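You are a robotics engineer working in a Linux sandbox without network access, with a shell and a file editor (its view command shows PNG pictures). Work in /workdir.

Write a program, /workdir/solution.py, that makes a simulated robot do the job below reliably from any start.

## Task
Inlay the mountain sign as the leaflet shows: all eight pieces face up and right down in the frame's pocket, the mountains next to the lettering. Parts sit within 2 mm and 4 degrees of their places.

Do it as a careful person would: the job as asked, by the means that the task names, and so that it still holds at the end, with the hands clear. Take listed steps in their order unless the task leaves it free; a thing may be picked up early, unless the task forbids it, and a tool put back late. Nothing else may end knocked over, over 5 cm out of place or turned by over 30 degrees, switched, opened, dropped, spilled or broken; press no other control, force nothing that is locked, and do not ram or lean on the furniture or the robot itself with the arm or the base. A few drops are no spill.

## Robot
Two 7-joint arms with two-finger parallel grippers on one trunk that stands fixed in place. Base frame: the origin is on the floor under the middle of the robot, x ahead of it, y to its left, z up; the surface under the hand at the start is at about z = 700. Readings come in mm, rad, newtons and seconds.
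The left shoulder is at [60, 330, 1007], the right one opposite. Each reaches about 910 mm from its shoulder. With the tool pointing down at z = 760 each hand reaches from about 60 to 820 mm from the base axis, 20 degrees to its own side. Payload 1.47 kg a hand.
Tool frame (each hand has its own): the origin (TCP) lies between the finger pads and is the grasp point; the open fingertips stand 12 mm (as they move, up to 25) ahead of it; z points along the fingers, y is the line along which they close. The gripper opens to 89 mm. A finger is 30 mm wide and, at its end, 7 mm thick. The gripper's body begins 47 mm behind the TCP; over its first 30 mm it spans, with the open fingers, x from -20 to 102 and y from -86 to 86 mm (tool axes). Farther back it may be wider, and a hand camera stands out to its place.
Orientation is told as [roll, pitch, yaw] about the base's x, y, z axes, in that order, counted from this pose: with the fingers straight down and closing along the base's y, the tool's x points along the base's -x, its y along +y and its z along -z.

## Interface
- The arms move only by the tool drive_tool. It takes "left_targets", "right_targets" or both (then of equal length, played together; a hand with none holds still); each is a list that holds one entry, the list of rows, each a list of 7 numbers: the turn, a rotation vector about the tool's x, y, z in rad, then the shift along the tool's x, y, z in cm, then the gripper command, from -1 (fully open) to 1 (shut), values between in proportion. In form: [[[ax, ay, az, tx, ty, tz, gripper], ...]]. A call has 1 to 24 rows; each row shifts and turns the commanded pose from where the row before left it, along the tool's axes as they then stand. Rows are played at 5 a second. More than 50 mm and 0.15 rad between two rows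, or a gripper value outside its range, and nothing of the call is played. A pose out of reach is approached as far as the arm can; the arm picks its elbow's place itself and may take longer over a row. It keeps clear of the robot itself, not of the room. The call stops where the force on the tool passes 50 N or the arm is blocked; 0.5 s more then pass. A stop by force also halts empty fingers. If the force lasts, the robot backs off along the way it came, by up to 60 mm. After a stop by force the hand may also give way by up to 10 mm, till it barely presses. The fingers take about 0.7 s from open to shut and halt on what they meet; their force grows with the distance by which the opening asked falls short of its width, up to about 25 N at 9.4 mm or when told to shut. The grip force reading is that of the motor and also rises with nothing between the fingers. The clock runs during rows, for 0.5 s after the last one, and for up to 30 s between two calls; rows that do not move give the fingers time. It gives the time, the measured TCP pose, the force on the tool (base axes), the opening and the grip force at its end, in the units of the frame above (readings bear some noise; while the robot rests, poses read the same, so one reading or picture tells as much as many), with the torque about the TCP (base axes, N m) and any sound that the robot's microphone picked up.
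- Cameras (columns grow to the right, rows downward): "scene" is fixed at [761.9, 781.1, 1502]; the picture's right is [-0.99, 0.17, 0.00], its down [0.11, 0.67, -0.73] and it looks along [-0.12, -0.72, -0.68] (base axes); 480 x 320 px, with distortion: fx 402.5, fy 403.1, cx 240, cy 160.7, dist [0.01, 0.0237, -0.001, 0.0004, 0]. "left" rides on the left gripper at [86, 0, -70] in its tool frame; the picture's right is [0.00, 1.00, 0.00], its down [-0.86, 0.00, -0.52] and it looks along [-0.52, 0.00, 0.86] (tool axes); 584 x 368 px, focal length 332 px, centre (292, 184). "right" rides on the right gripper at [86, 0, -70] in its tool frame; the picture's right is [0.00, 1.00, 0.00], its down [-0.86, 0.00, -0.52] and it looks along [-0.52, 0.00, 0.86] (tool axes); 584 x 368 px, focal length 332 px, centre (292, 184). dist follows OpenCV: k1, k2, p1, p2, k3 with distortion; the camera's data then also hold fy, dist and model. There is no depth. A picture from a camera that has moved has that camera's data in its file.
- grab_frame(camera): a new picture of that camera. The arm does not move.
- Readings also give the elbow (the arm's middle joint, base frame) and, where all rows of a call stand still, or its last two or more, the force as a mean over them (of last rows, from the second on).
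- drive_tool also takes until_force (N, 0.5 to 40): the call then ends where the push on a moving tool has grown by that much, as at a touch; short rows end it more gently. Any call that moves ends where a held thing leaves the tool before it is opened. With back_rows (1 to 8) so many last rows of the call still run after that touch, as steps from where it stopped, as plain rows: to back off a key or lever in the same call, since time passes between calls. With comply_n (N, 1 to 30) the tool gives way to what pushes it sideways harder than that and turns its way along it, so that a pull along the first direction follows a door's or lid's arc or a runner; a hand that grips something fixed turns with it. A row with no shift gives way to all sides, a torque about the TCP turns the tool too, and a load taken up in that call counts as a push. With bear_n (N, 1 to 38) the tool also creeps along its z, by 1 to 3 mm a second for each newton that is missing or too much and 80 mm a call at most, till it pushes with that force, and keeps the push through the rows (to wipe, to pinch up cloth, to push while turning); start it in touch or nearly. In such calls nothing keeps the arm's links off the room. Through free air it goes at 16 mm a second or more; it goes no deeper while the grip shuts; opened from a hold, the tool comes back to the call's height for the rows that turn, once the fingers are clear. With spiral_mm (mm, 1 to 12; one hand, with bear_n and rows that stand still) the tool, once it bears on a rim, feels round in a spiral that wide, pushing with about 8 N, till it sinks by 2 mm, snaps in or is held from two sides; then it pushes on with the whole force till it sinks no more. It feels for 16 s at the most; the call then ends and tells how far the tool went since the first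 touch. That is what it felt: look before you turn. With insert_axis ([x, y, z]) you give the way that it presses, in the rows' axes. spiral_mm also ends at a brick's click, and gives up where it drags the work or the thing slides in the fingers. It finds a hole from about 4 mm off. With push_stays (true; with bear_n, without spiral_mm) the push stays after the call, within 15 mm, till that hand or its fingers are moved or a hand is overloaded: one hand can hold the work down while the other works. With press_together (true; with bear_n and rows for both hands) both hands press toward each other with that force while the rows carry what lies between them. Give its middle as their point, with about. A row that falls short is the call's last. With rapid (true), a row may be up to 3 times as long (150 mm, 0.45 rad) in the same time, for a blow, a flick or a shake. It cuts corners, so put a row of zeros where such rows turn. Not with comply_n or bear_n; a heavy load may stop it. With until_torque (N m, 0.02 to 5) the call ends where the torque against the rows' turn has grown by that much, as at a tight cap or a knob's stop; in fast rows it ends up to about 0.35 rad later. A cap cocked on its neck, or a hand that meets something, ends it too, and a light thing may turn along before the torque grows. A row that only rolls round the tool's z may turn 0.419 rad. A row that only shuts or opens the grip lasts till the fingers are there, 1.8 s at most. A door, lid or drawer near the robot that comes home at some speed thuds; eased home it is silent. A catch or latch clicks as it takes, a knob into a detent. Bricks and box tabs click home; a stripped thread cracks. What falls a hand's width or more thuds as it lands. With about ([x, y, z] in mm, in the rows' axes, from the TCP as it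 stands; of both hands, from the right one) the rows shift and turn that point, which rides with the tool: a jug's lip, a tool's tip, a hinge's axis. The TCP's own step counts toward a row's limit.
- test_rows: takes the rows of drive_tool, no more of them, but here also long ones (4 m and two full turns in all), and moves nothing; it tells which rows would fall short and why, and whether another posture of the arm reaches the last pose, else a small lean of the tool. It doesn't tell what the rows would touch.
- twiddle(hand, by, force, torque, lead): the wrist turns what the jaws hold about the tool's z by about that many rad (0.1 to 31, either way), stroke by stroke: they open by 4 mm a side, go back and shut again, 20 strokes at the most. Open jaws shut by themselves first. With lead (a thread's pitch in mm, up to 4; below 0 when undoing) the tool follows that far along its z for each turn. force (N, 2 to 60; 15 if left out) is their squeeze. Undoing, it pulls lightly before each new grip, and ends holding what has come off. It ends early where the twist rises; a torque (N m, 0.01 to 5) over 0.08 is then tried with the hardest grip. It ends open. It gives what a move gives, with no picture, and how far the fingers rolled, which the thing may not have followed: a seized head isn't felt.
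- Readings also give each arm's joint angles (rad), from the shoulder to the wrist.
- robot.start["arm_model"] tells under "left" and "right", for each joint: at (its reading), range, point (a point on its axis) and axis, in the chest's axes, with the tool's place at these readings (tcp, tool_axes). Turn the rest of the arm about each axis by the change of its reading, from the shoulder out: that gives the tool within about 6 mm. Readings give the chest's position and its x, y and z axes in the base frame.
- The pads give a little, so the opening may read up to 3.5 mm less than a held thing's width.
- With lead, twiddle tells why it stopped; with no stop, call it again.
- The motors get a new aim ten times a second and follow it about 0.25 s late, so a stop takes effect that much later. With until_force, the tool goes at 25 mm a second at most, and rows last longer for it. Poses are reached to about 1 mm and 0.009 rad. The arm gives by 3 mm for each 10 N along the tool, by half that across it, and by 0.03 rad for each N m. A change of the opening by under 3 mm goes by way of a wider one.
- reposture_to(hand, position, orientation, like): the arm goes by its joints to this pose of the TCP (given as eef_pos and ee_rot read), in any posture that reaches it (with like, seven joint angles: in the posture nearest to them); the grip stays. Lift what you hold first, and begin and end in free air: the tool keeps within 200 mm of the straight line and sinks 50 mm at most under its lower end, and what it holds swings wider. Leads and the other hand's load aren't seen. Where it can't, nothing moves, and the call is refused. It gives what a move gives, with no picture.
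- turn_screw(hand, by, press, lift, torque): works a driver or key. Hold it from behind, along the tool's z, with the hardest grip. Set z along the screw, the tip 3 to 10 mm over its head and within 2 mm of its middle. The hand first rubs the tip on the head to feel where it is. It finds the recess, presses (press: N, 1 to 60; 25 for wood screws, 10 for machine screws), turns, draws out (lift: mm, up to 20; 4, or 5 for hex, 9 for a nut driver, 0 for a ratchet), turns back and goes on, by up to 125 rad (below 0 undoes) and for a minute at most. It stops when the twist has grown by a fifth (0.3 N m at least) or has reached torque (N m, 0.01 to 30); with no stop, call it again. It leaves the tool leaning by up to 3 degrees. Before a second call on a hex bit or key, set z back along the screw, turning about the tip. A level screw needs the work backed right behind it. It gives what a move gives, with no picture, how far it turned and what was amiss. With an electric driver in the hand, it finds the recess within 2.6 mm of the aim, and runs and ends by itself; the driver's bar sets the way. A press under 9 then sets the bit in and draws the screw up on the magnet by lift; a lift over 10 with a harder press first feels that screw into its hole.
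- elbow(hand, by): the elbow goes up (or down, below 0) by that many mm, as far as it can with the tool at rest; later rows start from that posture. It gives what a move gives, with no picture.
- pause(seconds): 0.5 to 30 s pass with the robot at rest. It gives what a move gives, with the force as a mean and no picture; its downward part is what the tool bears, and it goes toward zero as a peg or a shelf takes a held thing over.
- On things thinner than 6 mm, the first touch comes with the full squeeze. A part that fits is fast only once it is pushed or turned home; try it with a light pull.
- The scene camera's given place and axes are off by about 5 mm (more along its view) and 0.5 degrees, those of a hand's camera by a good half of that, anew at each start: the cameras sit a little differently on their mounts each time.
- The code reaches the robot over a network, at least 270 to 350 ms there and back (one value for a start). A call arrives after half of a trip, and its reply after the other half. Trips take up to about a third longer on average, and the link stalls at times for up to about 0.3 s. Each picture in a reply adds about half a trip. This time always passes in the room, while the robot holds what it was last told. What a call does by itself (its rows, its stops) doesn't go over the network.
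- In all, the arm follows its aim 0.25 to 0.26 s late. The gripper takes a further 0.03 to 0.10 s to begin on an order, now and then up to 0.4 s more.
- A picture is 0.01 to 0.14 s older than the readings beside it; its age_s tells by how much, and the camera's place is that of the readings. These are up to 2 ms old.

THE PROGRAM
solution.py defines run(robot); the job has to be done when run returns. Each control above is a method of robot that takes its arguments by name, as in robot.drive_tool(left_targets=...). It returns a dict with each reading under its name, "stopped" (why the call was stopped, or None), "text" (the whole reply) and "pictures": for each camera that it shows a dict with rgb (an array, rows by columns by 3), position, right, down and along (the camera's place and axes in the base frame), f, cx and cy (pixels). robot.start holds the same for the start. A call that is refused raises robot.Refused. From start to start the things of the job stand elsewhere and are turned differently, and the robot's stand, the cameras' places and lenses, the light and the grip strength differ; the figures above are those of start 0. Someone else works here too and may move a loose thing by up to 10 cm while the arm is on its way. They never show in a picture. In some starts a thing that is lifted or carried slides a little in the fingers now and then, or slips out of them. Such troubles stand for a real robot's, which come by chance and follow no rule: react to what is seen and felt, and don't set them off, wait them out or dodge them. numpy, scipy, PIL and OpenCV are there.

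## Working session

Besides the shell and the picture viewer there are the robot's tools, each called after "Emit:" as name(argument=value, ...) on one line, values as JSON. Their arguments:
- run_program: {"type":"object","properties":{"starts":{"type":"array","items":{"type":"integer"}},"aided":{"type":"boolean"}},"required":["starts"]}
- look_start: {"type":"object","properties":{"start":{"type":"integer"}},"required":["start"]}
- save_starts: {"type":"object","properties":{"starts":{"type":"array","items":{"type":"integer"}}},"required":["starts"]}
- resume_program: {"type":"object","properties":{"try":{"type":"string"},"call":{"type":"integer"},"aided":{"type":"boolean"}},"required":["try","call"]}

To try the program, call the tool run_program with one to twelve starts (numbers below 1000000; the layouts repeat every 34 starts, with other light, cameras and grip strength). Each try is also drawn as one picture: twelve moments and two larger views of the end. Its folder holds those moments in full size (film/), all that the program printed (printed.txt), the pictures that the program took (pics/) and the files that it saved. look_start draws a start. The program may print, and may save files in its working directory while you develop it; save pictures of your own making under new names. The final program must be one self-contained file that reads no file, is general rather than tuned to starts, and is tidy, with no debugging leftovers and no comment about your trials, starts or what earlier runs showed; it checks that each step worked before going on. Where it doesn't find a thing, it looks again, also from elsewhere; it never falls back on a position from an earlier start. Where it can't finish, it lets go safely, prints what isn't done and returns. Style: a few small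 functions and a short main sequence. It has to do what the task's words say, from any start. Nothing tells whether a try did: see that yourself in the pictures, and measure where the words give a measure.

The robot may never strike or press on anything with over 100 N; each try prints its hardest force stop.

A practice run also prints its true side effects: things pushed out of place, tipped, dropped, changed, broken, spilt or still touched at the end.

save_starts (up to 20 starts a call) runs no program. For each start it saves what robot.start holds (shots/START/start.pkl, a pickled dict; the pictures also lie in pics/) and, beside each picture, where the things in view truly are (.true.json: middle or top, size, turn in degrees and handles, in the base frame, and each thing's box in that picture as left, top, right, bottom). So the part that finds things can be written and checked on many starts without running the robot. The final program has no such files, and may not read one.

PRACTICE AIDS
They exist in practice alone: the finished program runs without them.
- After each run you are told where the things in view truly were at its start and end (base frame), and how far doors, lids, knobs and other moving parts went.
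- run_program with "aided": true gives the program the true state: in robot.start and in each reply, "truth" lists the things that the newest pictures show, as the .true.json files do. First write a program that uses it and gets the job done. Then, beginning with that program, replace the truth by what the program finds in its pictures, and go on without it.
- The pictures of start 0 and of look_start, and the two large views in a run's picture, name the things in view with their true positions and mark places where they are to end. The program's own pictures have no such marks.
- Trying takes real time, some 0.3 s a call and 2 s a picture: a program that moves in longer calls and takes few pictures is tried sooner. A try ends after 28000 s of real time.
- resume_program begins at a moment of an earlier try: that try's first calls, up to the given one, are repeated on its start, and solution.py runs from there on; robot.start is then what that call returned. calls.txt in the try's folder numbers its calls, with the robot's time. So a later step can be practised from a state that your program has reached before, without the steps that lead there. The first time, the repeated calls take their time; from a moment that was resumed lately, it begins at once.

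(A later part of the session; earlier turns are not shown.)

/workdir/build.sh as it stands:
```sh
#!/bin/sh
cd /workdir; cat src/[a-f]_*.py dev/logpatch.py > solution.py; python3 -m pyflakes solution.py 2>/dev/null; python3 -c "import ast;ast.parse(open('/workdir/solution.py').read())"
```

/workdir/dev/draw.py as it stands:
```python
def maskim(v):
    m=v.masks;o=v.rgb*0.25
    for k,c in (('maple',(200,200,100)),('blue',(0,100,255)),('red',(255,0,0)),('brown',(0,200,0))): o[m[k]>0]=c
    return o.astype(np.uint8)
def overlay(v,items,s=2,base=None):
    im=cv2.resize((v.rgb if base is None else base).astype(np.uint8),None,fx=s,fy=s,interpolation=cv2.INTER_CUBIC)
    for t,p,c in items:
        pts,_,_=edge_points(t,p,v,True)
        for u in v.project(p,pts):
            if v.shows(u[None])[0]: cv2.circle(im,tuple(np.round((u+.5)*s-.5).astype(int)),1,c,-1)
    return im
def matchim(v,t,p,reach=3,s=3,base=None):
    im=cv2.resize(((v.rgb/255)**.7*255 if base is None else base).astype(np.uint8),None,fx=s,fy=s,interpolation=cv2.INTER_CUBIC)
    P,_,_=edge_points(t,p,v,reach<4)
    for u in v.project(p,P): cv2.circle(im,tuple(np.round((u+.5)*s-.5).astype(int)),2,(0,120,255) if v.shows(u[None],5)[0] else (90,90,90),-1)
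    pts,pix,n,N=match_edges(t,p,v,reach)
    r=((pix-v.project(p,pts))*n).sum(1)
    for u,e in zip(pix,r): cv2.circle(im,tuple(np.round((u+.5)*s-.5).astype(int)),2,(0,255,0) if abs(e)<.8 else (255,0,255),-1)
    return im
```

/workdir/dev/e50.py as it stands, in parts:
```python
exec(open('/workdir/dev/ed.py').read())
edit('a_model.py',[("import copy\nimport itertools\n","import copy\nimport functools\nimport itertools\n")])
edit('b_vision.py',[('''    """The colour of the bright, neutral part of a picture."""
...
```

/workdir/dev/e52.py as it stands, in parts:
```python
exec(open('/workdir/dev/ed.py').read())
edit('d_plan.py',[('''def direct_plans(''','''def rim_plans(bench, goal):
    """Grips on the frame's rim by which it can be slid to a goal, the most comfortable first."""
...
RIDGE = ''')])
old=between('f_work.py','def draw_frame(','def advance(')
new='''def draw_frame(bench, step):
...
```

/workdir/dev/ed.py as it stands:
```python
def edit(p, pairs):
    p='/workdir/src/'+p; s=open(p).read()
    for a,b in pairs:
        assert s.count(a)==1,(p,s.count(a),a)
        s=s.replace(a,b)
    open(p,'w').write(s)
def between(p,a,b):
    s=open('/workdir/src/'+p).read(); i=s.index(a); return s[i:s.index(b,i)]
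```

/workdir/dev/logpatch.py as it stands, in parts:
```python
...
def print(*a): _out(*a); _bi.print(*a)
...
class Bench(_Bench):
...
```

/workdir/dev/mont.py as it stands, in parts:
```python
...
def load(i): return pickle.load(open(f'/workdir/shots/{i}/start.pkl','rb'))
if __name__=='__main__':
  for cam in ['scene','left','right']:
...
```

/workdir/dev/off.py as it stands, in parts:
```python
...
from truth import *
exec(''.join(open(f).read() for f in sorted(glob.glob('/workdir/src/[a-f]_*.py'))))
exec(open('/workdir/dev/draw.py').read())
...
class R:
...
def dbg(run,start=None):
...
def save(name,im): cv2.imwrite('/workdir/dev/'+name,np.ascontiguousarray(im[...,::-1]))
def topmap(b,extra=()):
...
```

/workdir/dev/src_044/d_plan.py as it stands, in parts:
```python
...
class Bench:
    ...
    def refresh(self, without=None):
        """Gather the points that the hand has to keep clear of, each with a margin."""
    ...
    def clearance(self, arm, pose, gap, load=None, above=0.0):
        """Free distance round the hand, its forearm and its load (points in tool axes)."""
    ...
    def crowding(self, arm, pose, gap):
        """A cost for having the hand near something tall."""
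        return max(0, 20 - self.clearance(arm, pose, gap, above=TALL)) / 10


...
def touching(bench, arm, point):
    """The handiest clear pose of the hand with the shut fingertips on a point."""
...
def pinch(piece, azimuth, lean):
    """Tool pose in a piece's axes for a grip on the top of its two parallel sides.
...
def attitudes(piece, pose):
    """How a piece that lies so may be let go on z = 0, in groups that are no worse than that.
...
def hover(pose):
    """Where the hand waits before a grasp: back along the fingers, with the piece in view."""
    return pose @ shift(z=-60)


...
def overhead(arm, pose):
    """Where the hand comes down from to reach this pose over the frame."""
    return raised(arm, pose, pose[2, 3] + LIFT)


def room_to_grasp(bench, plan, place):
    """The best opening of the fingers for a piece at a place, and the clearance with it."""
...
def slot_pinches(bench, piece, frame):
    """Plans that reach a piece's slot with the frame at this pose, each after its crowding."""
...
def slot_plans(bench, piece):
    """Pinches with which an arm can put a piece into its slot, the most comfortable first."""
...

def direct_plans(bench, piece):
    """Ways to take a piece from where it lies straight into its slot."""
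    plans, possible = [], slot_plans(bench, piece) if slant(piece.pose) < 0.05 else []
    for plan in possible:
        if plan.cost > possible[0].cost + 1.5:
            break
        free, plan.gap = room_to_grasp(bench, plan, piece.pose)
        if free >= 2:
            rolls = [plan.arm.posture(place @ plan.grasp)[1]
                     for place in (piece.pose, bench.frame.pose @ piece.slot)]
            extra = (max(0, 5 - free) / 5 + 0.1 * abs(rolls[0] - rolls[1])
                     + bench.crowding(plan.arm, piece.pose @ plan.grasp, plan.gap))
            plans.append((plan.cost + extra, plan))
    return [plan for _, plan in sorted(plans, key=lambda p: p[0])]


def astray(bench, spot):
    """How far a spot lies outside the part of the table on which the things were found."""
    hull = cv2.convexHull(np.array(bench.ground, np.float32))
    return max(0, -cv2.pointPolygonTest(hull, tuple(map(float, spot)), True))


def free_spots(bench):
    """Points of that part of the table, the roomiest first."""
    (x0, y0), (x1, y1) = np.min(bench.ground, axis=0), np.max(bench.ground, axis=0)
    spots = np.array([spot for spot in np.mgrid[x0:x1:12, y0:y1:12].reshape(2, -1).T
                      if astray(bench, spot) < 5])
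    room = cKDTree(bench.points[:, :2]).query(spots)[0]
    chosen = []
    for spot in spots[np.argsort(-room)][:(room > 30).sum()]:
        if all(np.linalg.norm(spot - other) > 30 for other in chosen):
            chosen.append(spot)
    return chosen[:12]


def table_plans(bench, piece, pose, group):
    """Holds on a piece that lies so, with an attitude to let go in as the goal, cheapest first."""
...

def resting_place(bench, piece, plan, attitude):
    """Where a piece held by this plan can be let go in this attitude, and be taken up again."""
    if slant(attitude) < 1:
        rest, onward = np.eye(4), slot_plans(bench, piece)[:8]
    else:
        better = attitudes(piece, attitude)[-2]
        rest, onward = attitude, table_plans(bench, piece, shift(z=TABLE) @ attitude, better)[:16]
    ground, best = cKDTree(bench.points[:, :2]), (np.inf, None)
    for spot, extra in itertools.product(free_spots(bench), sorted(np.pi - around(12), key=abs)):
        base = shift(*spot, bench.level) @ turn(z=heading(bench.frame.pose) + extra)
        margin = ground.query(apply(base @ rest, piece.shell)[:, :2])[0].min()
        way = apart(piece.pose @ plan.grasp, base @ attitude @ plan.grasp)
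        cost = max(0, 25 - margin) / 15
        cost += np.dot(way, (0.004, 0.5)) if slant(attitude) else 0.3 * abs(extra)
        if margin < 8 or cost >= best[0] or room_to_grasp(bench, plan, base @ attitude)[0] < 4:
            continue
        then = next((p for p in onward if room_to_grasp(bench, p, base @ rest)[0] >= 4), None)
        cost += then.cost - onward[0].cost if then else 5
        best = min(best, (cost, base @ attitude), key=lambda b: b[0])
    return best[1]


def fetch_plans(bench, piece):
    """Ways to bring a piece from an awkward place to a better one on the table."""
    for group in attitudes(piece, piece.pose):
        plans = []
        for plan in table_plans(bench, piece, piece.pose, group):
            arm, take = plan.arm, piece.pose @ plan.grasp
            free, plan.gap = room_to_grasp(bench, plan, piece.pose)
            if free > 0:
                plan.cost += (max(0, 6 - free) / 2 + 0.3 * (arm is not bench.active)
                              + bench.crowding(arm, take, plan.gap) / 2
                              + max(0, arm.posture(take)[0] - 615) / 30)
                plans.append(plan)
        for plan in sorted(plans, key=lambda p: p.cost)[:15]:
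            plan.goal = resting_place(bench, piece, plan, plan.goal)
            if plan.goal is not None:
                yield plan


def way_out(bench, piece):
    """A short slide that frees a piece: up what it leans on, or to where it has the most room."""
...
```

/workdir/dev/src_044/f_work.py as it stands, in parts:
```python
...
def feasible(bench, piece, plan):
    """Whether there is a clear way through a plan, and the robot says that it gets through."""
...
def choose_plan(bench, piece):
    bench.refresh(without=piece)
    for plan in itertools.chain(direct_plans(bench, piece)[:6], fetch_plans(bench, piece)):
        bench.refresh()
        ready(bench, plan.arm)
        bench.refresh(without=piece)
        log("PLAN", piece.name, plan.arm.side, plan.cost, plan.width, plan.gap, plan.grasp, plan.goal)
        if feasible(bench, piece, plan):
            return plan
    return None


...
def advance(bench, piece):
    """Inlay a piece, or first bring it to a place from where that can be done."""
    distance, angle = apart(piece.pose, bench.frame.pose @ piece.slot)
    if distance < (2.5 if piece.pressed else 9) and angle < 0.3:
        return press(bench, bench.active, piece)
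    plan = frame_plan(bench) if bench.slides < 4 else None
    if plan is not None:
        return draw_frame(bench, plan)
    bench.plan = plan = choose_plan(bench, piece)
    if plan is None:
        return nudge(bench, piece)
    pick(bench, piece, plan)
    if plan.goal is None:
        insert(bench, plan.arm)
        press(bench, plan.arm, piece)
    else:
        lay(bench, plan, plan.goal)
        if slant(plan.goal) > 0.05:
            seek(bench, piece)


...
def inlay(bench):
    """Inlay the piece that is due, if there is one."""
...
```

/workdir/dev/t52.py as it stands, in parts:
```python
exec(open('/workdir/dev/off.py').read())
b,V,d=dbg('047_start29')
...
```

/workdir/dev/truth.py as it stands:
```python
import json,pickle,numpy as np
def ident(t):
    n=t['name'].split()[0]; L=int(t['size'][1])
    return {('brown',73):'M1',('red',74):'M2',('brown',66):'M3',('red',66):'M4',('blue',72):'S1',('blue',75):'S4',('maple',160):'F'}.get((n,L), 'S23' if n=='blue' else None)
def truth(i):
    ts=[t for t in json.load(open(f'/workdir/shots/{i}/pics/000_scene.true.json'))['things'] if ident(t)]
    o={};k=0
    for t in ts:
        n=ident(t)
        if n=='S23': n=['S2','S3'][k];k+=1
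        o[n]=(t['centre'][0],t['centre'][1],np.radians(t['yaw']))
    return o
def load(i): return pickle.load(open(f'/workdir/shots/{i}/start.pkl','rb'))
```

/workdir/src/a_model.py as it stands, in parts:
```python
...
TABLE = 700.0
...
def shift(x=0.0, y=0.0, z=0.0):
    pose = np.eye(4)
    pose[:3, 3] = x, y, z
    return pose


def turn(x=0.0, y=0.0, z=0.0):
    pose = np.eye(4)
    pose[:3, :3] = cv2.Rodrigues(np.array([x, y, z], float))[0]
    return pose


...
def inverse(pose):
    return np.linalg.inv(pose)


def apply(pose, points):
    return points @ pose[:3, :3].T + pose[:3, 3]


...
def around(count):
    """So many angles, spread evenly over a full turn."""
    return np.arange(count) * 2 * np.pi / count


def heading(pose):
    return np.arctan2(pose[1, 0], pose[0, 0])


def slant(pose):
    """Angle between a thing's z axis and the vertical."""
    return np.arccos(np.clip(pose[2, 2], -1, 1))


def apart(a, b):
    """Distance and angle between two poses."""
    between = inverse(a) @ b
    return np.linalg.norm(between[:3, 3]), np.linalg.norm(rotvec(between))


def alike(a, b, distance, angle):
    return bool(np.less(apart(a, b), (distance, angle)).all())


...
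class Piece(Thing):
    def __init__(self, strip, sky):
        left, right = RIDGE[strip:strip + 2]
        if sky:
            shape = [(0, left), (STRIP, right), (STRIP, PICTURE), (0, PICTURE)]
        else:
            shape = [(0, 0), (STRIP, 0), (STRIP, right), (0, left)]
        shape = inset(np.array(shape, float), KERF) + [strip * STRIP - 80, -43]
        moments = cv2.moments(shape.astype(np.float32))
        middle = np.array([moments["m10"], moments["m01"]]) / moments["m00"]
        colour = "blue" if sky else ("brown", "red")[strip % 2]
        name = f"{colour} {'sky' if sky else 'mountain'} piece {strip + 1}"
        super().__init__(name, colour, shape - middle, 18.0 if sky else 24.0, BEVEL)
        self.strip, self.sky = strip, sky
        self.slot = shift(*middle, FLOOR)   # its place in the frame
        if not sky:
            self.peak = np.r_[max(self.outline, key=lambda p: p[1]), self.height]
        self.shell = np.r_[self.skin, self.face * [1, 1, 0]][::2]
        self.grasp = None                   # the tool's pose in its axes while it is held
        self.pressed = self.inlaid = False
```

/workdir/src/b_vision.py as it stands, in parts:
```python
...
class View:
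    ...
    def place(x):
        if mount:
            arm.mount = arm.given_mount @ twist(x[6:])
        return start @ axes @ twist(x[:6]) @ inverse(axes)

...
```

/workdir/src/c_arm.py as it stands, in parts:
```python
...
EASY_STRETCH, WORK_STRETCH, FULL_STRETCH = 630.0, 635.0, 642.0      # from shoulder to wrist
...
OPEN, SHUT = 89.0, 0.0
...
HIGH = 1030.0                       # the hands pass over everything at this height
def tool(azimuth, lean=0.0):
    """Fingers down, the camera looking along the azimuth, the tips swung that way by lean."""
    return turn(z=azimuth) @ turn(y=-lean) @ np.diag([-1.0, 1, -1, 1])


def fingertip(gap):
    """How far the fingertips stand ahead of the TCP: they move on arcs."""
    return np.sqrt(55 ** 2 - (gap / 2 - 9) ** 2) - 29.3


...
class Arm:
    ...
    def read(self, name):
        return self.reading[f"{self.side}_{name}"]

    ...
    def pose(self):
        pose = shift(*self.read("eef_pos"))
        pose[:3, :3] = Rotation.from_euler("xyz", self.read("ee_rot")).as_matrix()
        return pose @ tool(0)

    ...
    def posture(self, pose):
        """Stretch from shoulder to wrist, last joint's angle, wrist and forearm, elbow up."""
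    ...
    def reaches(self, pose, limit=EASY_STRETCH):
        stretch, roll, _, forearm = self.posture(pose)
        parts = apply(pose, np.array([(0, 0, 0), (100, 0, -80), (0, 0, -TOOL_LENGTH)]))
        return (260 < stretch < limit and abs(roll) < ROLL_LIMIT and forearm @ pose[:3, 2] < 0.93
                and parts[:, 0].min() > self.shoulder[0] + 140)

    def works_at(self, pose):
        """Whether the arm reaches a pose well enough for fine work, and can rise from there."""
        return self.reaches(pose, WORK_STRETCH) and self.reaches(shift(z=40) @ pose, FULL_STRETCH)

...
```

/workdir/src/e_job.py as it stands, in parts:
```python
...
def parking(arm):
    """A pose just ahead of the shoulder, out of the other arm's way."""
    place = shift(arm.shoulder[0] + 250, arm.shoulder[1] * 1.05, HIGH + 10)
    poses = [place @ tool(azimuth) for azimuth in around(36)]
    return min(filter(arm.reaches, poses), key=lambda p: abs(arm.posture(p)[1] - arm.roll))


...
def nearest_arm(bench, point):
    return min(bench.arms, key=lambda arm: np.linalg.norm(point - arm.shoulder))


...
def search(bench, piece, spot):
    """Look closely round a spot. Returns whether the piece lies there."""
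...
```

View /workdir/dev/x.png

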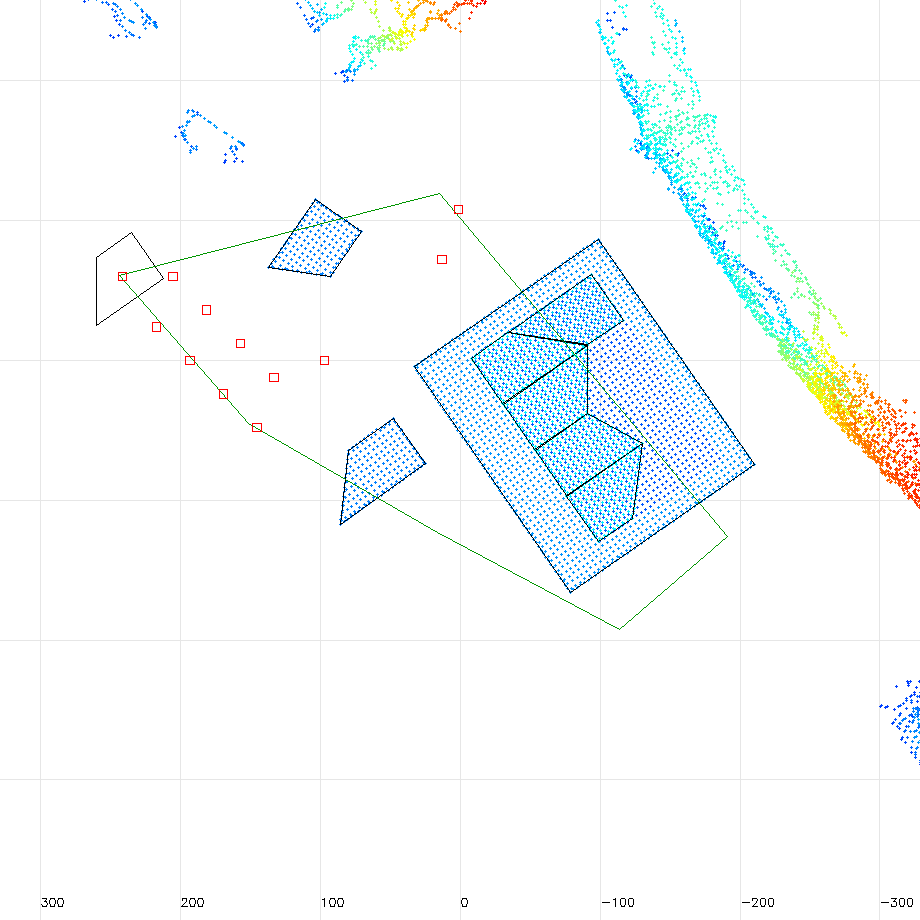

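```bash
cd /workdir; cat > dev/layouts.py <<'E'
import glob,re,pickle,numpy as np
out={}
names=['brown mountain piece 1','red mountain piece 2','brown mountain piece 3','red mountain piece 4']+[f'blue sky piece {k}' for k in (1,2,3,4)]
P=r'<([-\d.]+) ([-\d.]+) ([-\d.]+) yaw ([-\d.]+)'
for r in sorted(glob.glob('/workdir/runs/*/dbg.pkl'))[::-1]:
    name=r.split('/')[-2]; i=int(name.split('start')[-1])%34
    if i in out: continue
    try: t=open(r.replace('dbg.pkl','log.txt')).read()
    except OSError: continue
    f=re.search(r'calibrated \w+ <[^>]*> '+P,t)
    ps=[re.search(r'(?:found|located) '+n+r' [\d. ]+'+P,t) for n in names]
    if not f or not all(ps): continue
    d=pickle.load(open(r,'rb'))
    if d['views'][0]['n']>3: continue
    out[i]=dict(run=name,poses=[[float(x) for x in m.groups()] for m in [f,*ps]],others=d['others'])
print({k:v['run'] for k,v in sorted(out.items())},len(out))
pickle.dump(out,open('/workdir/dev/layouts.pkl','wb'))
E
python3 dev/layouts.py
cat > dev/sim.py <<'E'
"""usage: sim.py seed first last [src]: plays the planner through without a robot"""
import sys,glob
SRC=sys.argv[4] if len(sys.argv)>4 else 'src'
exec(open('/workdir/dev/off.py').read().replace("/workdir/src/",f"/workdir/{SRC}/"))
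cv2.setNumThreads(1)
def log(*a): pass
L=pickle.load(open('/workdir/dev/layouts.pkl','rb'))
Arm.pose=property(lambda s:s._pose); Arm.roll=property(lambda s:s.posture(s._pose)[1]); Arm.can_follow=lambda s,l:True
def make(i,seed):
    rnd=np.random.default_rng(seed*100+i); l=L[i]
    Arm.pose=property(lambda s:getattr(s,'_pose',np.eye(4)))
    b=Bench(R(0))
    T=np.eye(4)
    if seed:
        c=shift(*l['poses'][0][:2]); T=shift(*rnd.uniform(-1,1,2)*(25,50))@c@turn(z=rnd.uniform(-.15,.15))@inverse(c)
    for t,(x,y,z,a) in zip([b.frame,*b.pieces],l['poses']): t.pose=T@shift(x,y,l['poses'][0][2])@turn(z=np.radians(a))
    b.others=apply(T,l['others']); b.surveyed=True
    b.ground=[t.pose[:2,3] for t in [b.frame,*b.pieces]]
    for a in b.arms: a._pose=shift(a.shoulder[0]+250,a.shoulder[1],HIGH)@tool(0); a._pose=parking(a)
    b.active=nearest_arm(b,b.frame.pose[:3,3]); b.active.calibrated=True
    if seed:
        for k in rnd.choice(8,3,replace=False):
            p=b.pieces[k]; b.refresh(without=p); tree=cKDTree(b.points[:,:2])
            for _ in range(200):
                q=shift(*rnd.uniform(-75,75,2))@p.pose@turn(z=rnd.normal()*(.3 if rnd.random()<.6 else 3))
                if astray(b,q[:2,3])<35 and tree.query(apply(q,p.shell)[:,:2])[0].min()>10 and min(np.hypot(*(q[:2,3]-a.shoulder[:2])) for a in b.arms)<830: p.pose=q; break
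        b.ground=[t.pose[:2,3] for t in [b.frame,*b.pieces]]
    if 'known_ground' in globals(): b.ground=known_ground(b)
    b.refresh(); return b
EV=[]
def nm(p): return 'MS'[p.sky]+str(p.strip+1)
def ready(b,a):
    if b.active is not a: b.active._pose=parking(b.active)
    b.active=a; a.calibrated=True
def pick(b,p,plan): plan.arm.load=p; p.grasp=plan.grasp; plan.origin=p.pose
def insert(b,a):
    p=a.load; a.load=None; p.pose=b.frame.pose@p.slot; a._pose=overhead(a,p.pose@p.grasp); EV.append(nm(p)+a.side[0]+('(%.1f)'%b.plan.cost if b.plan.cost>2 else ''))
def press(b,a,p):
    b.refresh(without=p); touching(b,a,apply(p.pose,np.array([0,4*p.sky,p.height]))); p.inlaid=p.pressed=True
def lay(b,plan,place):
    p=plan.arm.load; plan.arm.load=None; p.pose=place; plan.arm._pose=hover(place@plan.grasp); EV.append('f'+plan.arm.side[0])
def nudge(b,p):
    a=nearest_arm(b,p.pose[:3,3]); ready(b,a); b.refresh(without=p); step=way_out(b,p)
    touching(b,a,apply(p.pose,np.array([0,0,p.height]))); p.pose=shift(*step)@p.pose; EV.append('nudge%.0f'%np.hypot(*step))
def draw_frame(b,plan):
    b.slides+=1; ready(b,plan.arm); EV.append('DRAW%.0f'%apart(b.frame.pose,plan.goal)[0]); b.frame.pose=plan.goal; b.refresh()
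def play(b):
    EV.clear()
    try:
        for _ in b.pieces: inlay(b)
    except Trouble as t: return 'FAIL '+str(t)
    return 'ok'
if __name__=='__main__' and len(sys.argv)>3:
  for seed in map(int,sys.argv[1].split(',')):
    for i in range(int(sys.argv[2]),int(sys.argv[3])):
        if i in L:
            t0=time.time(); r=play(make(i,seed)); print(seed,i,'%.0fs'%(time.time()-t0),' '.join(EV),r,flush=True)
E
export OMP_NUM_THREADS=1 OPENBLAS_NUM_THREADS=1
(timeout 500 python3 dev/sim.py 0 0 17 > dev/a.txt 2>&1 & timeout 500 python3 dev/sim.py 0 17 34 > dev/b.txt 2>&1; wait); cat dev/a.txt dev/b.txt
```

```text
{0: '044_start136', 1: '044_start137', 2: '044_start138', 3: '044_start139', 4: '044_start140', 5: '044_start141', 6: '039_start108', 7: '039_start109', 8: '038_start110', 9: '039_start111', 10: '038_start78', 11: '039_start113', 12: '039_start114', 13: '039_start115', 14: '039_start116', 15: '039_start117', 16: '039_start118', 17: '043_start119', 18: '044_start120', 19: '044_start121', 20: '044_start122', 21: '044_start123', 22: '044_start124', 23: '044_start125', 24: '047_start58', 25: '047_start59', 26: '047_start60', 27: '047_start61', 28: '047_start62', 29: '047_start63', 30: '047_start64', 31: '047_start65', 32: '047_start66', 33: '047_start67'} 34
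0 0 14s fr M1r M2r M3r fr M4r S1r fl S2r S3r S4r ok
0 1 13s M1r M2r M3r fr M4r S1r fl S2r S3r S4r ok
0 2 11s M1r M2r M3r fr M4r S1r fl S2r S3r S4r ok
0 3 15s M1r M2r M3r fr M4r S1r fl S2r fl S3r S4r ok
0 4 13s M1r M2l M3l fr M4l S1r fl S2r fl S3r S4r ok
0 5 6s M1r M2l M3l fl M4l S1l S2l S3l S4r ok
0 6 13s M1r M2r M3r fr M4r S1r fl S2r fl S3r S4r ok
0 7 10s M1r M2l M3l M4l S1r fl S2r fl S3r S4r ok
0 8 6s M1l M2l M3l fl M4l S1l S2l S3l S4l ok
0 9 5s M1r M2l M3l M4l S1r S2l S3l S4r ok
0 10 11s M1l M2l M3l M4l fl S1l S2l S3l fl S4l ok
0 11 20s M1r fl M2r M3r fr M4r fr S1r fl S2r fl S3r S4r ok
0 12 10s M1r M2r M3r fr M4r S1r fl S2r S3r S4r ok
0 13 17s M1r fl M2r M3r fl M4r fr S1r fl S2r fl S3r S4r ok
0 14 11s M1r M2r M3r fl M4l S1r fl S2r S3r S4r ok
0 15 8s M1r M2r M3r M4r S1r fl S2r S3l S4r ok
0 16 11s M1r M2r M3r fr M4r S1r fl S2r S3r S4r ok
0 17 21s DRAW30 M1r fl M2r M3r fr M4r fr S1r(2.1) fl S2r fl S3r S4r ok
0 18 16s M1r M2l M3r fl M4r S1r(2.0) fl S2r fl S3r fr S4r ok
0 19 16s fr M1r M2r M3r fr M4r S1r fl S2r S3r S4r ok
0 20 16s M1r M2r M3r fr M4r S1r fl S2r fl S3r S4r ok
0 21 5s M1l fl M2l M3r M4l S1l S2l S3l S4r ok
0 22 6s M1r M2l M3l fl M4l S1l S2l S3l S4r ok
0 23 12s M1r M2r M3r fr M4r S1r S2l S3l S4l ok
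0 24 5s M1l M2l M3l M4l S1l S2l S3l S4l ok
0 25 10s M1r M2r M3r fl M4l S1r fl S2r S3l S4r ok
0 26 5s M1r M2r M3r M4r S1r S2l S3l S4r ok
0 27 11s DRAW30 M1r M2r M3r fr M4r S1r fl S2r S3r S4r ok
0 28 11s M1r M2r M3r fr M4r S1r fl S2r S3r S4r ok
0 29 27s DRAW30 fr M1r fl M2l M3r fl M4l S1r fl fl fl fl fl fl FAIL the blue sky piece 2 cannot be brought to a handy place
0 30 12s M1r M2l M3r fr M4r S1r fl S2r fl S3r S4r ok
0 31 14s M1r fl M2r M3r fr M4r S1r fl S2r fl S3r S4r ok
0 32 16s M1r fl M2r M3r fr M4r S1r fl S2r fl S3r S4r ok
0 33 14s M1r M2r M3r fl M4l S1r fl S2r fl S3r S4r ok
```

```bash
cd /workdir; cp -r src dev/src_047; export OMP_NUM_THREADS=1 OPENBLAS_NUM_THREADS=1
(timeout 575 python3 dev/sim.py 1 0 34 dev/src_047 > dev/a.txt 2>&1 & timeout 575 python3 dev/sim.py 2 0 34 dev/src_047 > dev/b.txt 2>&1; wait); wc -l dev/a.txt dev/b.txt; grep -h "FAIL\|nudge\|DRAW\|Error\|fl fl\|fr fr" dev/a.txt dev/b.txt
```

```text
  34 dev/a.txt
  34 dev/b.txt
  68 total
1 4 6s DRAW20 M1r M2l M3l fr M4l S1r fl S2r S3l S4r ok
1 17 16s DRAW30 M1r M2r M3r fr M4r fr S1r(2.1) fl S2r fl S3r S4r ok
1 22 12s DRAW20 M1l M2l M3l fl M4l S1l(2.7) S2l(2.1) fl S3r fl S4r ok
1 27 10s DRAW20 M1r M2r M3r fr M4r S1r fl S2r fr S3r S4r ok
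2 17 7s DRAW50 M1r fl M2r M3r FAIL no room for the fingertips
2 21 23s fl fl fl fl fl fl FAIL the brown mountain piece 1 cannot be brought to a handy place
2 27 8s DRAW20 M1r M2r M3r fr M4r S1r fl S2r S3r S4r ok
2 29 15s DRAW100 nudge20 nudge40 fr M1r fl M2r M3r fl M4l fl S1r fl S2r fl S3l S4l ok
2 31 9s DRAW20 M1r fl M2r M3r fr M4r S1r(2.2) fl S2r fl S3r S4r ok
```

```bash
cd /workdir; cat > dev/t53.py <<'E'
import sys; seed,i=int(sys.argv[1]),int(sys.argv[2]); sys.argv=sys.argv[:1]
exec(open('/workdir/dev/sim.py').read())
b=make(i,seed); start=[t.pose for t in b.pieces]
_lay=lay
def lay(b,plan,place): print('lay',nm(plan.arm.load),plan.arm.side,plan.origin[:2,3],'->',place[:2,3],round(np.degrees(heading(place)))); _lay(b,plan,place)
print(play(b),EV)
pc=b.due or b.pieces[0]; b.refresh(without=pc)
for c,p in list(slot_pinches(b,pc,b.frame.pose))[:40]: print(p.arm.side[0],round(c,1),round(p.cost,1),end=' | ')
spots=free_spots(b)
hull=cv2.convexHull(np.array(b.ground,np.float32))[:,0]
im=topmap(b,[(hull,(0,150,0))]+[(s+np.array([(-3,-3),(3,-3),(3,3),(-3,3)]),(255,0,0)) for s in spots])
save(f'x{i}.png',cv2.resize(im,None,fx=.7,fy=.7,interpolation=cv2.INTER_AREA))
E
python3 dev/t53.py 2 21 & python3 dev/t53.py 2 17 > dev/a.txt; wait; echo; cat dev/a.txt; python3 -c "
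import cv2,numpy as np
cv2.imwrite('/workdir/dev/x.png',np.hstack([cv2.imread('/workdir/dev/x21.png'),cv2.imread('/workdir/dev/x17.png')]))"
```

```text
lay M1 left [383.6  108.37] -> [388.4  115.92] 98
lay M1 left [388.4  115.92] -> [388.4  115.92] 98
lay M1 left [388.4  115.92] -> [388.4  115.92] 98
lay M1 left [388.4  115.92] -> [388.4  115.92] 98
lay M1 left [388.4  115.92] -> [388.4  115.92] 98
lay M1 left [388.4  115.92] -> [388.4  115.92] 98
FAIL the brown mountain piece 1 cannot be brought to a handy place ['fl', 'fl', 'fl', 'fl', 'fl', 'fl']
l 0.0 0.2 | l 0.0 0.5 | r 0.0 2.3 | l 0.0 0.9 | r 0.0 2.3 | r 0.0 2.7 | l 0.0 1.5 | r 0.0 2.7 | r 0.0 3.2 | l 0.0 2.2 | r 0.0 3.2 | 
lay M2 left [658.24 147.17] -> [604.67  90.43] -160
FAIL no room for the fingertips ['DRAW50', 'M1r', 'fl', 'M2r', 'M3r']
r 0.0 0.0 | r 0.0 0.0 | l 0.0 1.3 | r 0.0 0.2 | r 0.0 0.2 | r 0.0 0.2 | r 0.0 0.2 | l 0.0 1.3 | r 0.0 0.5 | r 0.0 0.5 | r 0.0 0.5 | r 0.0 0.5 | l 0.0 1.4 | r 0.0 0.9 | r 0.0 0.9 | r 0.0 0.9 | r 0.0 0.9 | l 0.0 1.9 | r 0.0 1.5 | r 0.0 1.5 | r 0.0 1.5 | r 0.0 1.5 | l 0.0 2.6 | r 0.0 2.2 | r 0.0 2.2 | r 0.0 2.2 | r 0.0 2.2 | 
```

View /workdir/dev/x.png

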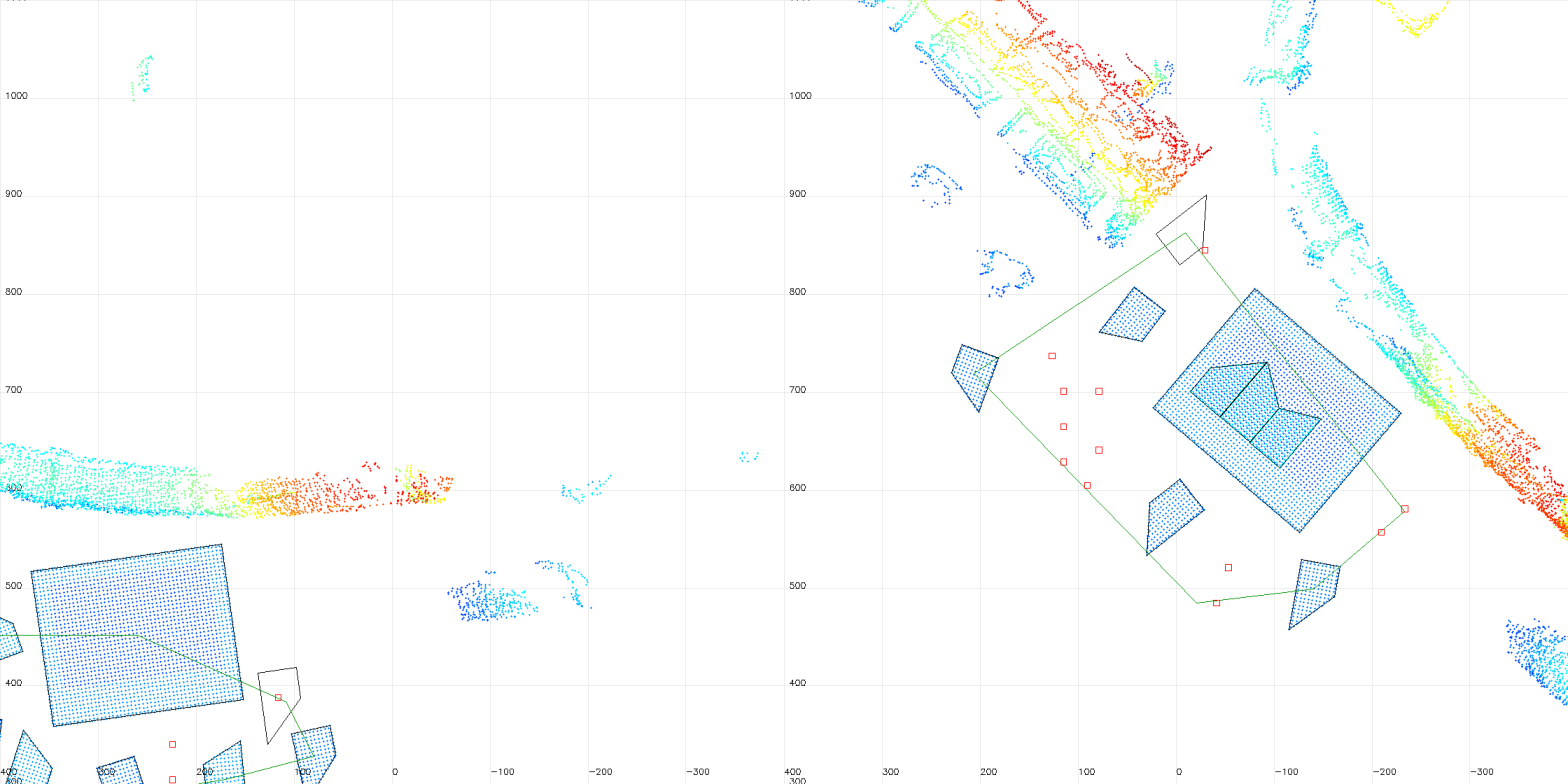

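```bash
cd /workdir; cat > dev/e54.py <<'E'
exec(open('/workdir/dev/ed.py').read())
edit('a_model.py',[('''        self.pressed = self.inlaid = False
''','''        self.awkward = []                   # poses from which it had to be fetched away
        self.pressed = self.inlaid = False
''')])
edit('d_plan.py',[(between('d_plan.py','def direct_plans','def astray'),'''def direct_plans(bench, piece, least, most):
    """Ways to take a piece straight into its slot, by pinches so much costlier than the best."""
    plans, possible = [], slot_plans(bench, piece) if slant(piece.pose) < 0.05 else []
    for plan in [plan for plan in possible if least <= plan.cost - possible[0].cost < most]:
        free, plan.gap = room_to_grasp(bench, plan, piece.pose)
        if free >= 2:
            rolls = [plan.arm.posture(place @ plan.grasp)[1]
                     for place in (piece.pose, bench.frame.pose @ piece.slot)]
            plan.cost += (max(0, 5 - free) / 5 + 0.1 * abs(rolls[0] - rolls[1])
                          + bench.crowding(plan.arm, piece.pose @ plan.grasp, plan.gap))
            plans.append(plan)
    yield from sorted(plans, key=lambda p: p.cost)[:6]


'''),
('''    return chosen[:12]
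''','''    return chosen
'''),
(between('d_plan.py','def resting_place','def fetch_plans'),'''def resting_place(bench, piece, plan, attitude):
    """Where a piece held by this plan can be let go in this attitude, and be taken up again."""
    if slant(attitude) < 1:
        rest, onward = np.eye(4), slot_plans(bench, piece)
    else:
        better = attitudes(piece, attitude)[-2]
        rest, onward = attitude, table_plans(bench, piece, shift(z=TABLE) @ attitude, better)[:16]
    ground, best = cKDTree(bench.points[:, :2]), (np.inf, None)
    for spot, extra in itertools.product(free_spots(bench), sorted(np.pi - around(12), key=abs)):
        base = shift(*spot, bench.level) @ turn(z=heading(bench.frame.pose) + extra)
        margin = ground.query(apply(base @ rest, piece.shell)[:, :2])[0].min()
        way = apart(piece.pose @ plan.grasp, base @ attitude @ plan.grasp)
        cost = max(0, 25 - margin) / 15
        cost += np.dot(way, (0.004, 0.5)) if slant(attitude) else 0.3 * abs(extra)
        stale = any(alike(base @ rest, pose, 15, 0.4) for pose in [piece.pose, *piece.awkward])
        if stale or margin < 8 or cost >= best[0]:
            continue
        if room_to_grasp(bench, plan, base @ attitude)[0] >= 4:
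            then = (p.cost - onward[0].cost for p in onward
                    if cost + p.cost - onward[0].cost < best[0]
                    and room_to_grasp(bench, p, base @ rest)[0] >= 4)
            cost += next(then, np.linalg.norm(spot - onward[0].arm.shoulder[:2]) / 50)
            best = min(best, (cost, base @ attitude), key=lambda b: b[0])
    return best[1]


''')])
edit('f_work.py',[('''    bench.refresh(without=piece)
    for plan in itertools.chain(direct_plans(bench, piece)[:6], fetch_plans(bench, piece)):
''','''    """The first plan that is feasible. A piece is fetched once to avoid a strained pinch."""
    bench.refresh(without=piece)
    handy, strained = direct_plans(bench, piece, 0, 1.5), direct_plans(bench, piece, 1.5, np.inf)
    fetch = fetch_plans(bench, piece)
    for plan in itertools.chain(handy, *(strained, fetch) if piece.awkward else (fetch, strained)):
'''),
('''        lay(bench, plan, plan.goal)
''','''        piece.awkward.append(plan.origin)
        lay(bench, plan, plan.goal)
''')])
E
python3 dev/e54.py; export OMP_NUM_THREADS=1 OPENBLAS_NUM_THREADS=1
(timeout 575 python3 dev/sim.py 0 0 34 > dev/a.txt 2>&1 & timeout 575 python3 dev/sim.py 2 0 34 > dev/b.txt 2>&1; wait); cat dev/a.txt; grep -h "FAIL\|nudge\|DRAW\|Error\|fl fl\|fr fr\|^2 21" dev/b.txt; wc -l dev/b.txt
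```

```text
0 0 11s fr M1r M2r M3r fr M4r S1r fl S2r S3r S4r ok
0 1 8s M1r M2r M3r fr M4r S1r fl S2r S3r S4r ok
0 2 7s M1r M2r M3r fr M4r S1r fl S2r S3r S4r ok
0 3 9s M1r M2r M3r fr M4r S1r fl S2r fl S3r S4r ok
0 4 11s M1r M2l M3l fr M4l S1r fl S2r fl S3r S4r ok
0 5 5s M1r M2l M3l fl M4l S1l S2l S3l(3.3) S4r ok
0 6 10s M1r M2r M3r fr M4r S1r fl S2r fl S3r S4r ok
0 7 9s M1r M2l M3l M4l(2.3) S1r fl S2r fl S3r S4r ok
0 8 6s M1l M2l M3l fl M4l S1l S2l S3l S4l ok
0 9 4s M1r M2l M3l M4l S1r S2l S3l S4r ok
0 10 8s M1l(3.4) M2l M3l M4l(2.1) fl S1l S2l S3l fl S4l ok
0 11 19s M1r fl M2r M3r fr M4r fr S1r fl S2r fl S3r S4r ok
0 12 10s M1r M2r M3r fr M4r S1r fl S2r S3r S4r ok
0 13 17s M1r fl M2r M3r fl M4r fr S1r fl S2r fl S3r S4r ok
0 14 13s M1r M2r M3r fl M4l S1r fl S2r S3r S4r ok
0 15 8s M1r M2r M3r M4r S1r fl S2r S3l S4r ok
0 16 12s M1r M2r M3r fr M4r S1r fl S2r S3r S4r ok
0 17 21s DRAW30 M1r fl M2r M3r fr M4r fr S1r(2.1) fl S2r fl S3r S4r ok
0 18 14s M1r M2l M3r fl M4r S1r(2.2) fl S2r fl S3r fr S4r(2.0) ok
0 19 15s fr M1r M2r M3r fr M4r S1r fl S2r S3r S4r ok
0 20 15s M1r M2r M3r fr M4r S1r fl S2r fl S3r S4r ok
0 21 5s M1l fl M2l M3r M4l S1l S2l S3l S4r ok
0 22 5s M1r M2l M3l fl M4l S1l S2l S3l S4r ok
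0 23 11s M1r M2r M3r fr M4r S1r S2l S3l S4l ok
0 24 4s M1l M2l M3l M4l(2.5) S1l S2l S3l S4l ok
0 25 9s M1r M2r M3r fl M4l S1r fl S2r S3l S4r ok
0 26 5s M1r M2r M3r M4r S1r S2l S3l S4r ok
0 27 11s DRAW30 M1r M2r M3r fr M4r S1r fl S2r S3r S4r(2.0) ok
0 28 11s M1r M2r M3r fr M4r S1r fl S2r S3r S4r ok
0 29 17s DRAW30 fr M1r fl M2l M3r fl M4l S1r fl S2r fl S3r S4r ok
0 30 12s M1r M2l M3r fr M4r S1r fl S2r fl S3r S4r ok
0 31 14s M1r fl M2r M3r fr M4r S1r fl S2r fl S3r S4r ok
0 32 16s M1r fl M2r M3r fr M4r S1r fl S2r fl S3r S4r ok
0 33 12s M1r M2r M3r fl M4l S1r fl S2r fl S3r S4r ok
2 17 8s DRAW50 M1r fl M2r M3r FAIL no room for the fingertips
2 21 11s fl M1r(2.6) fr M2r M3r M4l S1l fl S2l S3l S4r ok
2 27 10s DRAW20 M1r M2r M3r fr M4r S1r fl S2r S3r S4r(2.1) ok
2 29 22s DRAW100 nudge20 nudge40 fr M1r fl M2l M3r fl M4l fl S1r fl S2r fl S3r S4l ok
2 31 14s DRAW20 M1r fl M2r M3r fr M4r S1r(2.4) fl S2r fl S3r S4r ok
34 dev/b.txt
```

```bash
cd /workdir; cat > dev/e55.py <<'E'
exec(open('/workdir/dev/ed.py').read())
edit('d_plan.py',[('''            then = (p.cost - onward[0].cost for p in onward
                    if cost + p.cost - onward[0].cost < best[0]
                    and room_to_grasp(bench, p, base @ rest)[0] >= 4)
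            cost += next(then, np.linalg.norm(spot - onward[0].arm.shoulder[:2]) / 50)
''','''            then = (p.cost - first.cost for p in onward if cost + p.cost - first.cost < best[0]
                    and room_to_grasp(bench, p, base @ rest)[0] >= 4)
            cost += next(then, np.linalg.norm(spot - first.arm.shoulder[:2]) / 50)
'''),
('''    ground, best = cKDTree(bench.points[:, :2]), (np.inf, None)
''','''    ground, first, best = cKDTree(bench.points[:, :2]), [*onward, plan][0], (np.inf, None)
''')])
E
python3 dev/e55.py; export OMP_NUM_THREADS=1 OPENBLAS_NUM_THREADS=1
(python3 dev/sim.py 1,3,5,7 0 34 > dev/s1.txt 2>&1 & python3 dev/sim.py 4,6,8,9 0 34 > dev/s2.txt 2>&1; wait); wc -l dev/s1.txt dev/s2.txt; grep -h "FAIL\|nudge\|Error\|fl fl\|fr fr\|fl fr\|fr fl" dev/s1.txt dev/s2.txt
```

```text
Still running in the background as job /tmp/bash_jobs.1000/b96c7447108d (pid 5958).
```

```bash
cd /workdir; wc -l dev/s1.txt dev/s2.txt; grep -h "FAIL\|nudge\|Error\|fl fl\|fr fr\|fl fr\|fr fl" dev/s1.txt dev/s2.txt
```

```text
  79 dev/s1.txt
  85 dev/s2.txt
 164 total
5 5 13s fr M1l M2l M3l nudge30 fl M4l S1l S2l S3l S4l ok
6 2 15s M1r M2r M3r nudge40 fr M4r S1r fl S2r S3r S4r ok
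```

```bash
cd /workdir; cat /tmp/bash_jobs.1000/b96c7447108d/rc 2>/dev/null; pgrep -fa sim.py; wc -l dev/s1.txt dev/s2.txt; grep -h "FAIL\|nudge\|Error\|fl fl\|fr fr\|fl fr\|fr fl" dev/s1.txt dev/s2.txt
```

```text
0
  136 dev/s1.txt
  136 dev/s2.txt
  272 total
5 5 13s fr M1l M2l M3l nudge30 fl M4l S1l S2l S3l S4l ok
5 17 4s DRAW40 M1r M2r M3r FAIL no room for the fingertips
6 2 15s M1r M2r M3r nudge40 fr M4r S1r fl S2r S3r S4r ok
```

```bash
cd /workdir; cat > dev/t56.py <<'E'
import sys; seed,i=int(sys.argv[1]),int(sys.argv[2]); sys.argv=sys.argv[:1]
exec(open('/workdir/dev/sim.py').read())
b=make(i,seed)
print(play(b),EV)
pc=b.due; b.refresh(without=pc); print(pc.name,pc.pose[:3,3],np.degrees(heading(pc.pose)), 'orig rel frame',[np.hypot(*(pc.pose[:2,3]-a.shoulder[:2])) for a in b.arms])
res=[]
for plan in table_plans(b,pc,pc.pose,attitudes(pc,pc.pose)[0]):
    take=pc.pose@plan.grasp
    if plan.arm.reaches(take,plan.limit) and plan.arm.reaches(hover(take),plan.limit):
        res.append((round(b.clearance(plan.arm,take,min(89,plan.width+7)),1),plan.arm.side,round(plan.width),take[:3,2].round(2),round(plan.arm.posture(take)[0])))
print(len(res)); [print(r) for r in sorted(res,key=lambda r:-r[0])[:6]]
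point=apply(pc.pose,np.array([0,0,pc.height])); res=[]
for arm in b.arms:
  for az,lean in itertools.product(around(48),np.arange(-8,9)*.15):
    pose=tool(az,lean); tip=np.array([12*np.sign(lean),0,fingertip(SHUT)])
    pose=shift(*point-apply(pose,tip)+[0,0,3*np.sin(abs(lean))])@pose
    if arm.reaches(pose,FULL_STRETCH): res.append((round(min(b.clearance(arm,shift(z=z)@pose,SHUT,above=point[2]+3) for z in (0,20)),1),arm.side,round(lean,2),round(arm.posture(pose)[0]),arm.works_at(pose)))
print(len(res)); [print(r) for r in sorted(res,key=lambda r:-r[0])[:6]]
im=topmap(b); save('x.png',im[100:800,250:950])
E
python3 dev/t56.py 2 17;  python3 dev/t56.py 5 17
```

```text
FAIL no room for the fingertips ['DRAW50', 'M1r', 'fl', 'M2r', 'M3r']
red mountain piece 4 [862.6   -9.85 699.4 ] -142.0286477563176 orig rel frame [np.float64(871.6822697364611), np.float64(864.1951721309526)]
4
(np.float64(-6.9), 'left', 40, array([ 0.5 , -0.65, -0.57]), 640)
(np.float64(-8.4), 'left', 40, array([ 0.53, -0.68, -0.5 ]), 638)
(np.float64(-9.2), 'left', 40, array([ 0.5 , -0.65, -0.57]), 642)
(np.float64(-12.0), 'left', 40, array([ 0.53, -0.68, -0.5 ]), 639)
22
(np.float64(29.4), 'left', np.float64(-1.05), 642, np.False_)
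(np.float64(28.9), 'right', np.float64(-1.05), 641, np.False_)
(np.float64(26.0), 'right', np.float64(-1.05), 635, np.True_)
(np.float64(15.3), 'right', np.float64(-1.2), 633, np.True_)
(np.float64(12.4), 'right', np.float64(-1.2), 629, np.False_)
(np.float64(11.4), 'right', np.float64(-1.2), 638, np.False_)
FAIL no room for the fingertips ['DRAW40', 'M1r', 'M2r', 'M3r']
red mountain piece 4 [868.29 -64.44 699.4 ] -150.57090654376935 orig rel frame [np.float64(899.4912105543049), np.float64(850.8930368775923)]
0
26
(np.float64(23.7), 'right', np.float64(-1.05), 627, np.True_)
(np.float64(23.4), 'right', np.float64(-0.9), 633, np.True_)
(np.float64(23.1), 'right', np.float64(-1.05), 636, np.False_)
(np.float64(20.9), 'right', np.float64(-0.9), 635, np.True_)
(np.float64(18.0), 'right', np.float64(-1.05), 628, np.True_)
(np.float64(14.1), 'right', np.float64(-1.05), 638, np.False_)
```

View /workdir/dev/x.png

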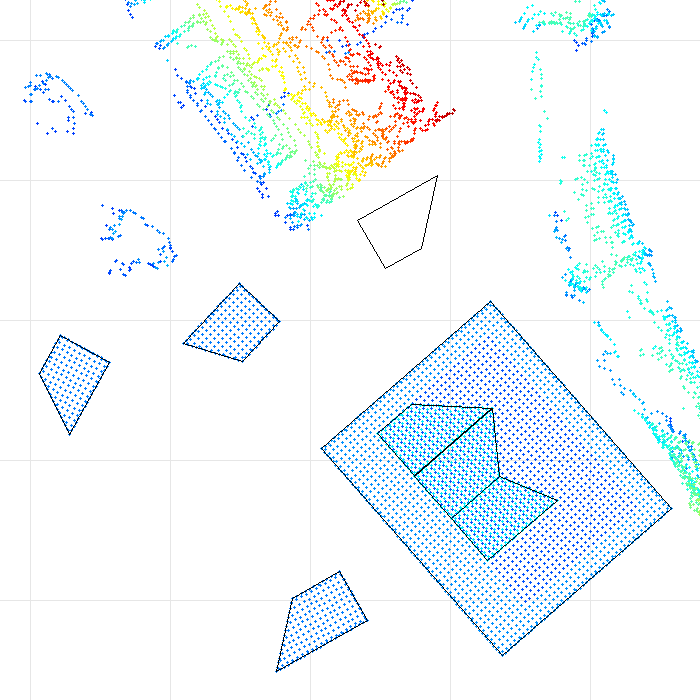

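```bash
cd /workdir; ./build.sh; cp -r src dev/src_048
```

```text
(no output)
```

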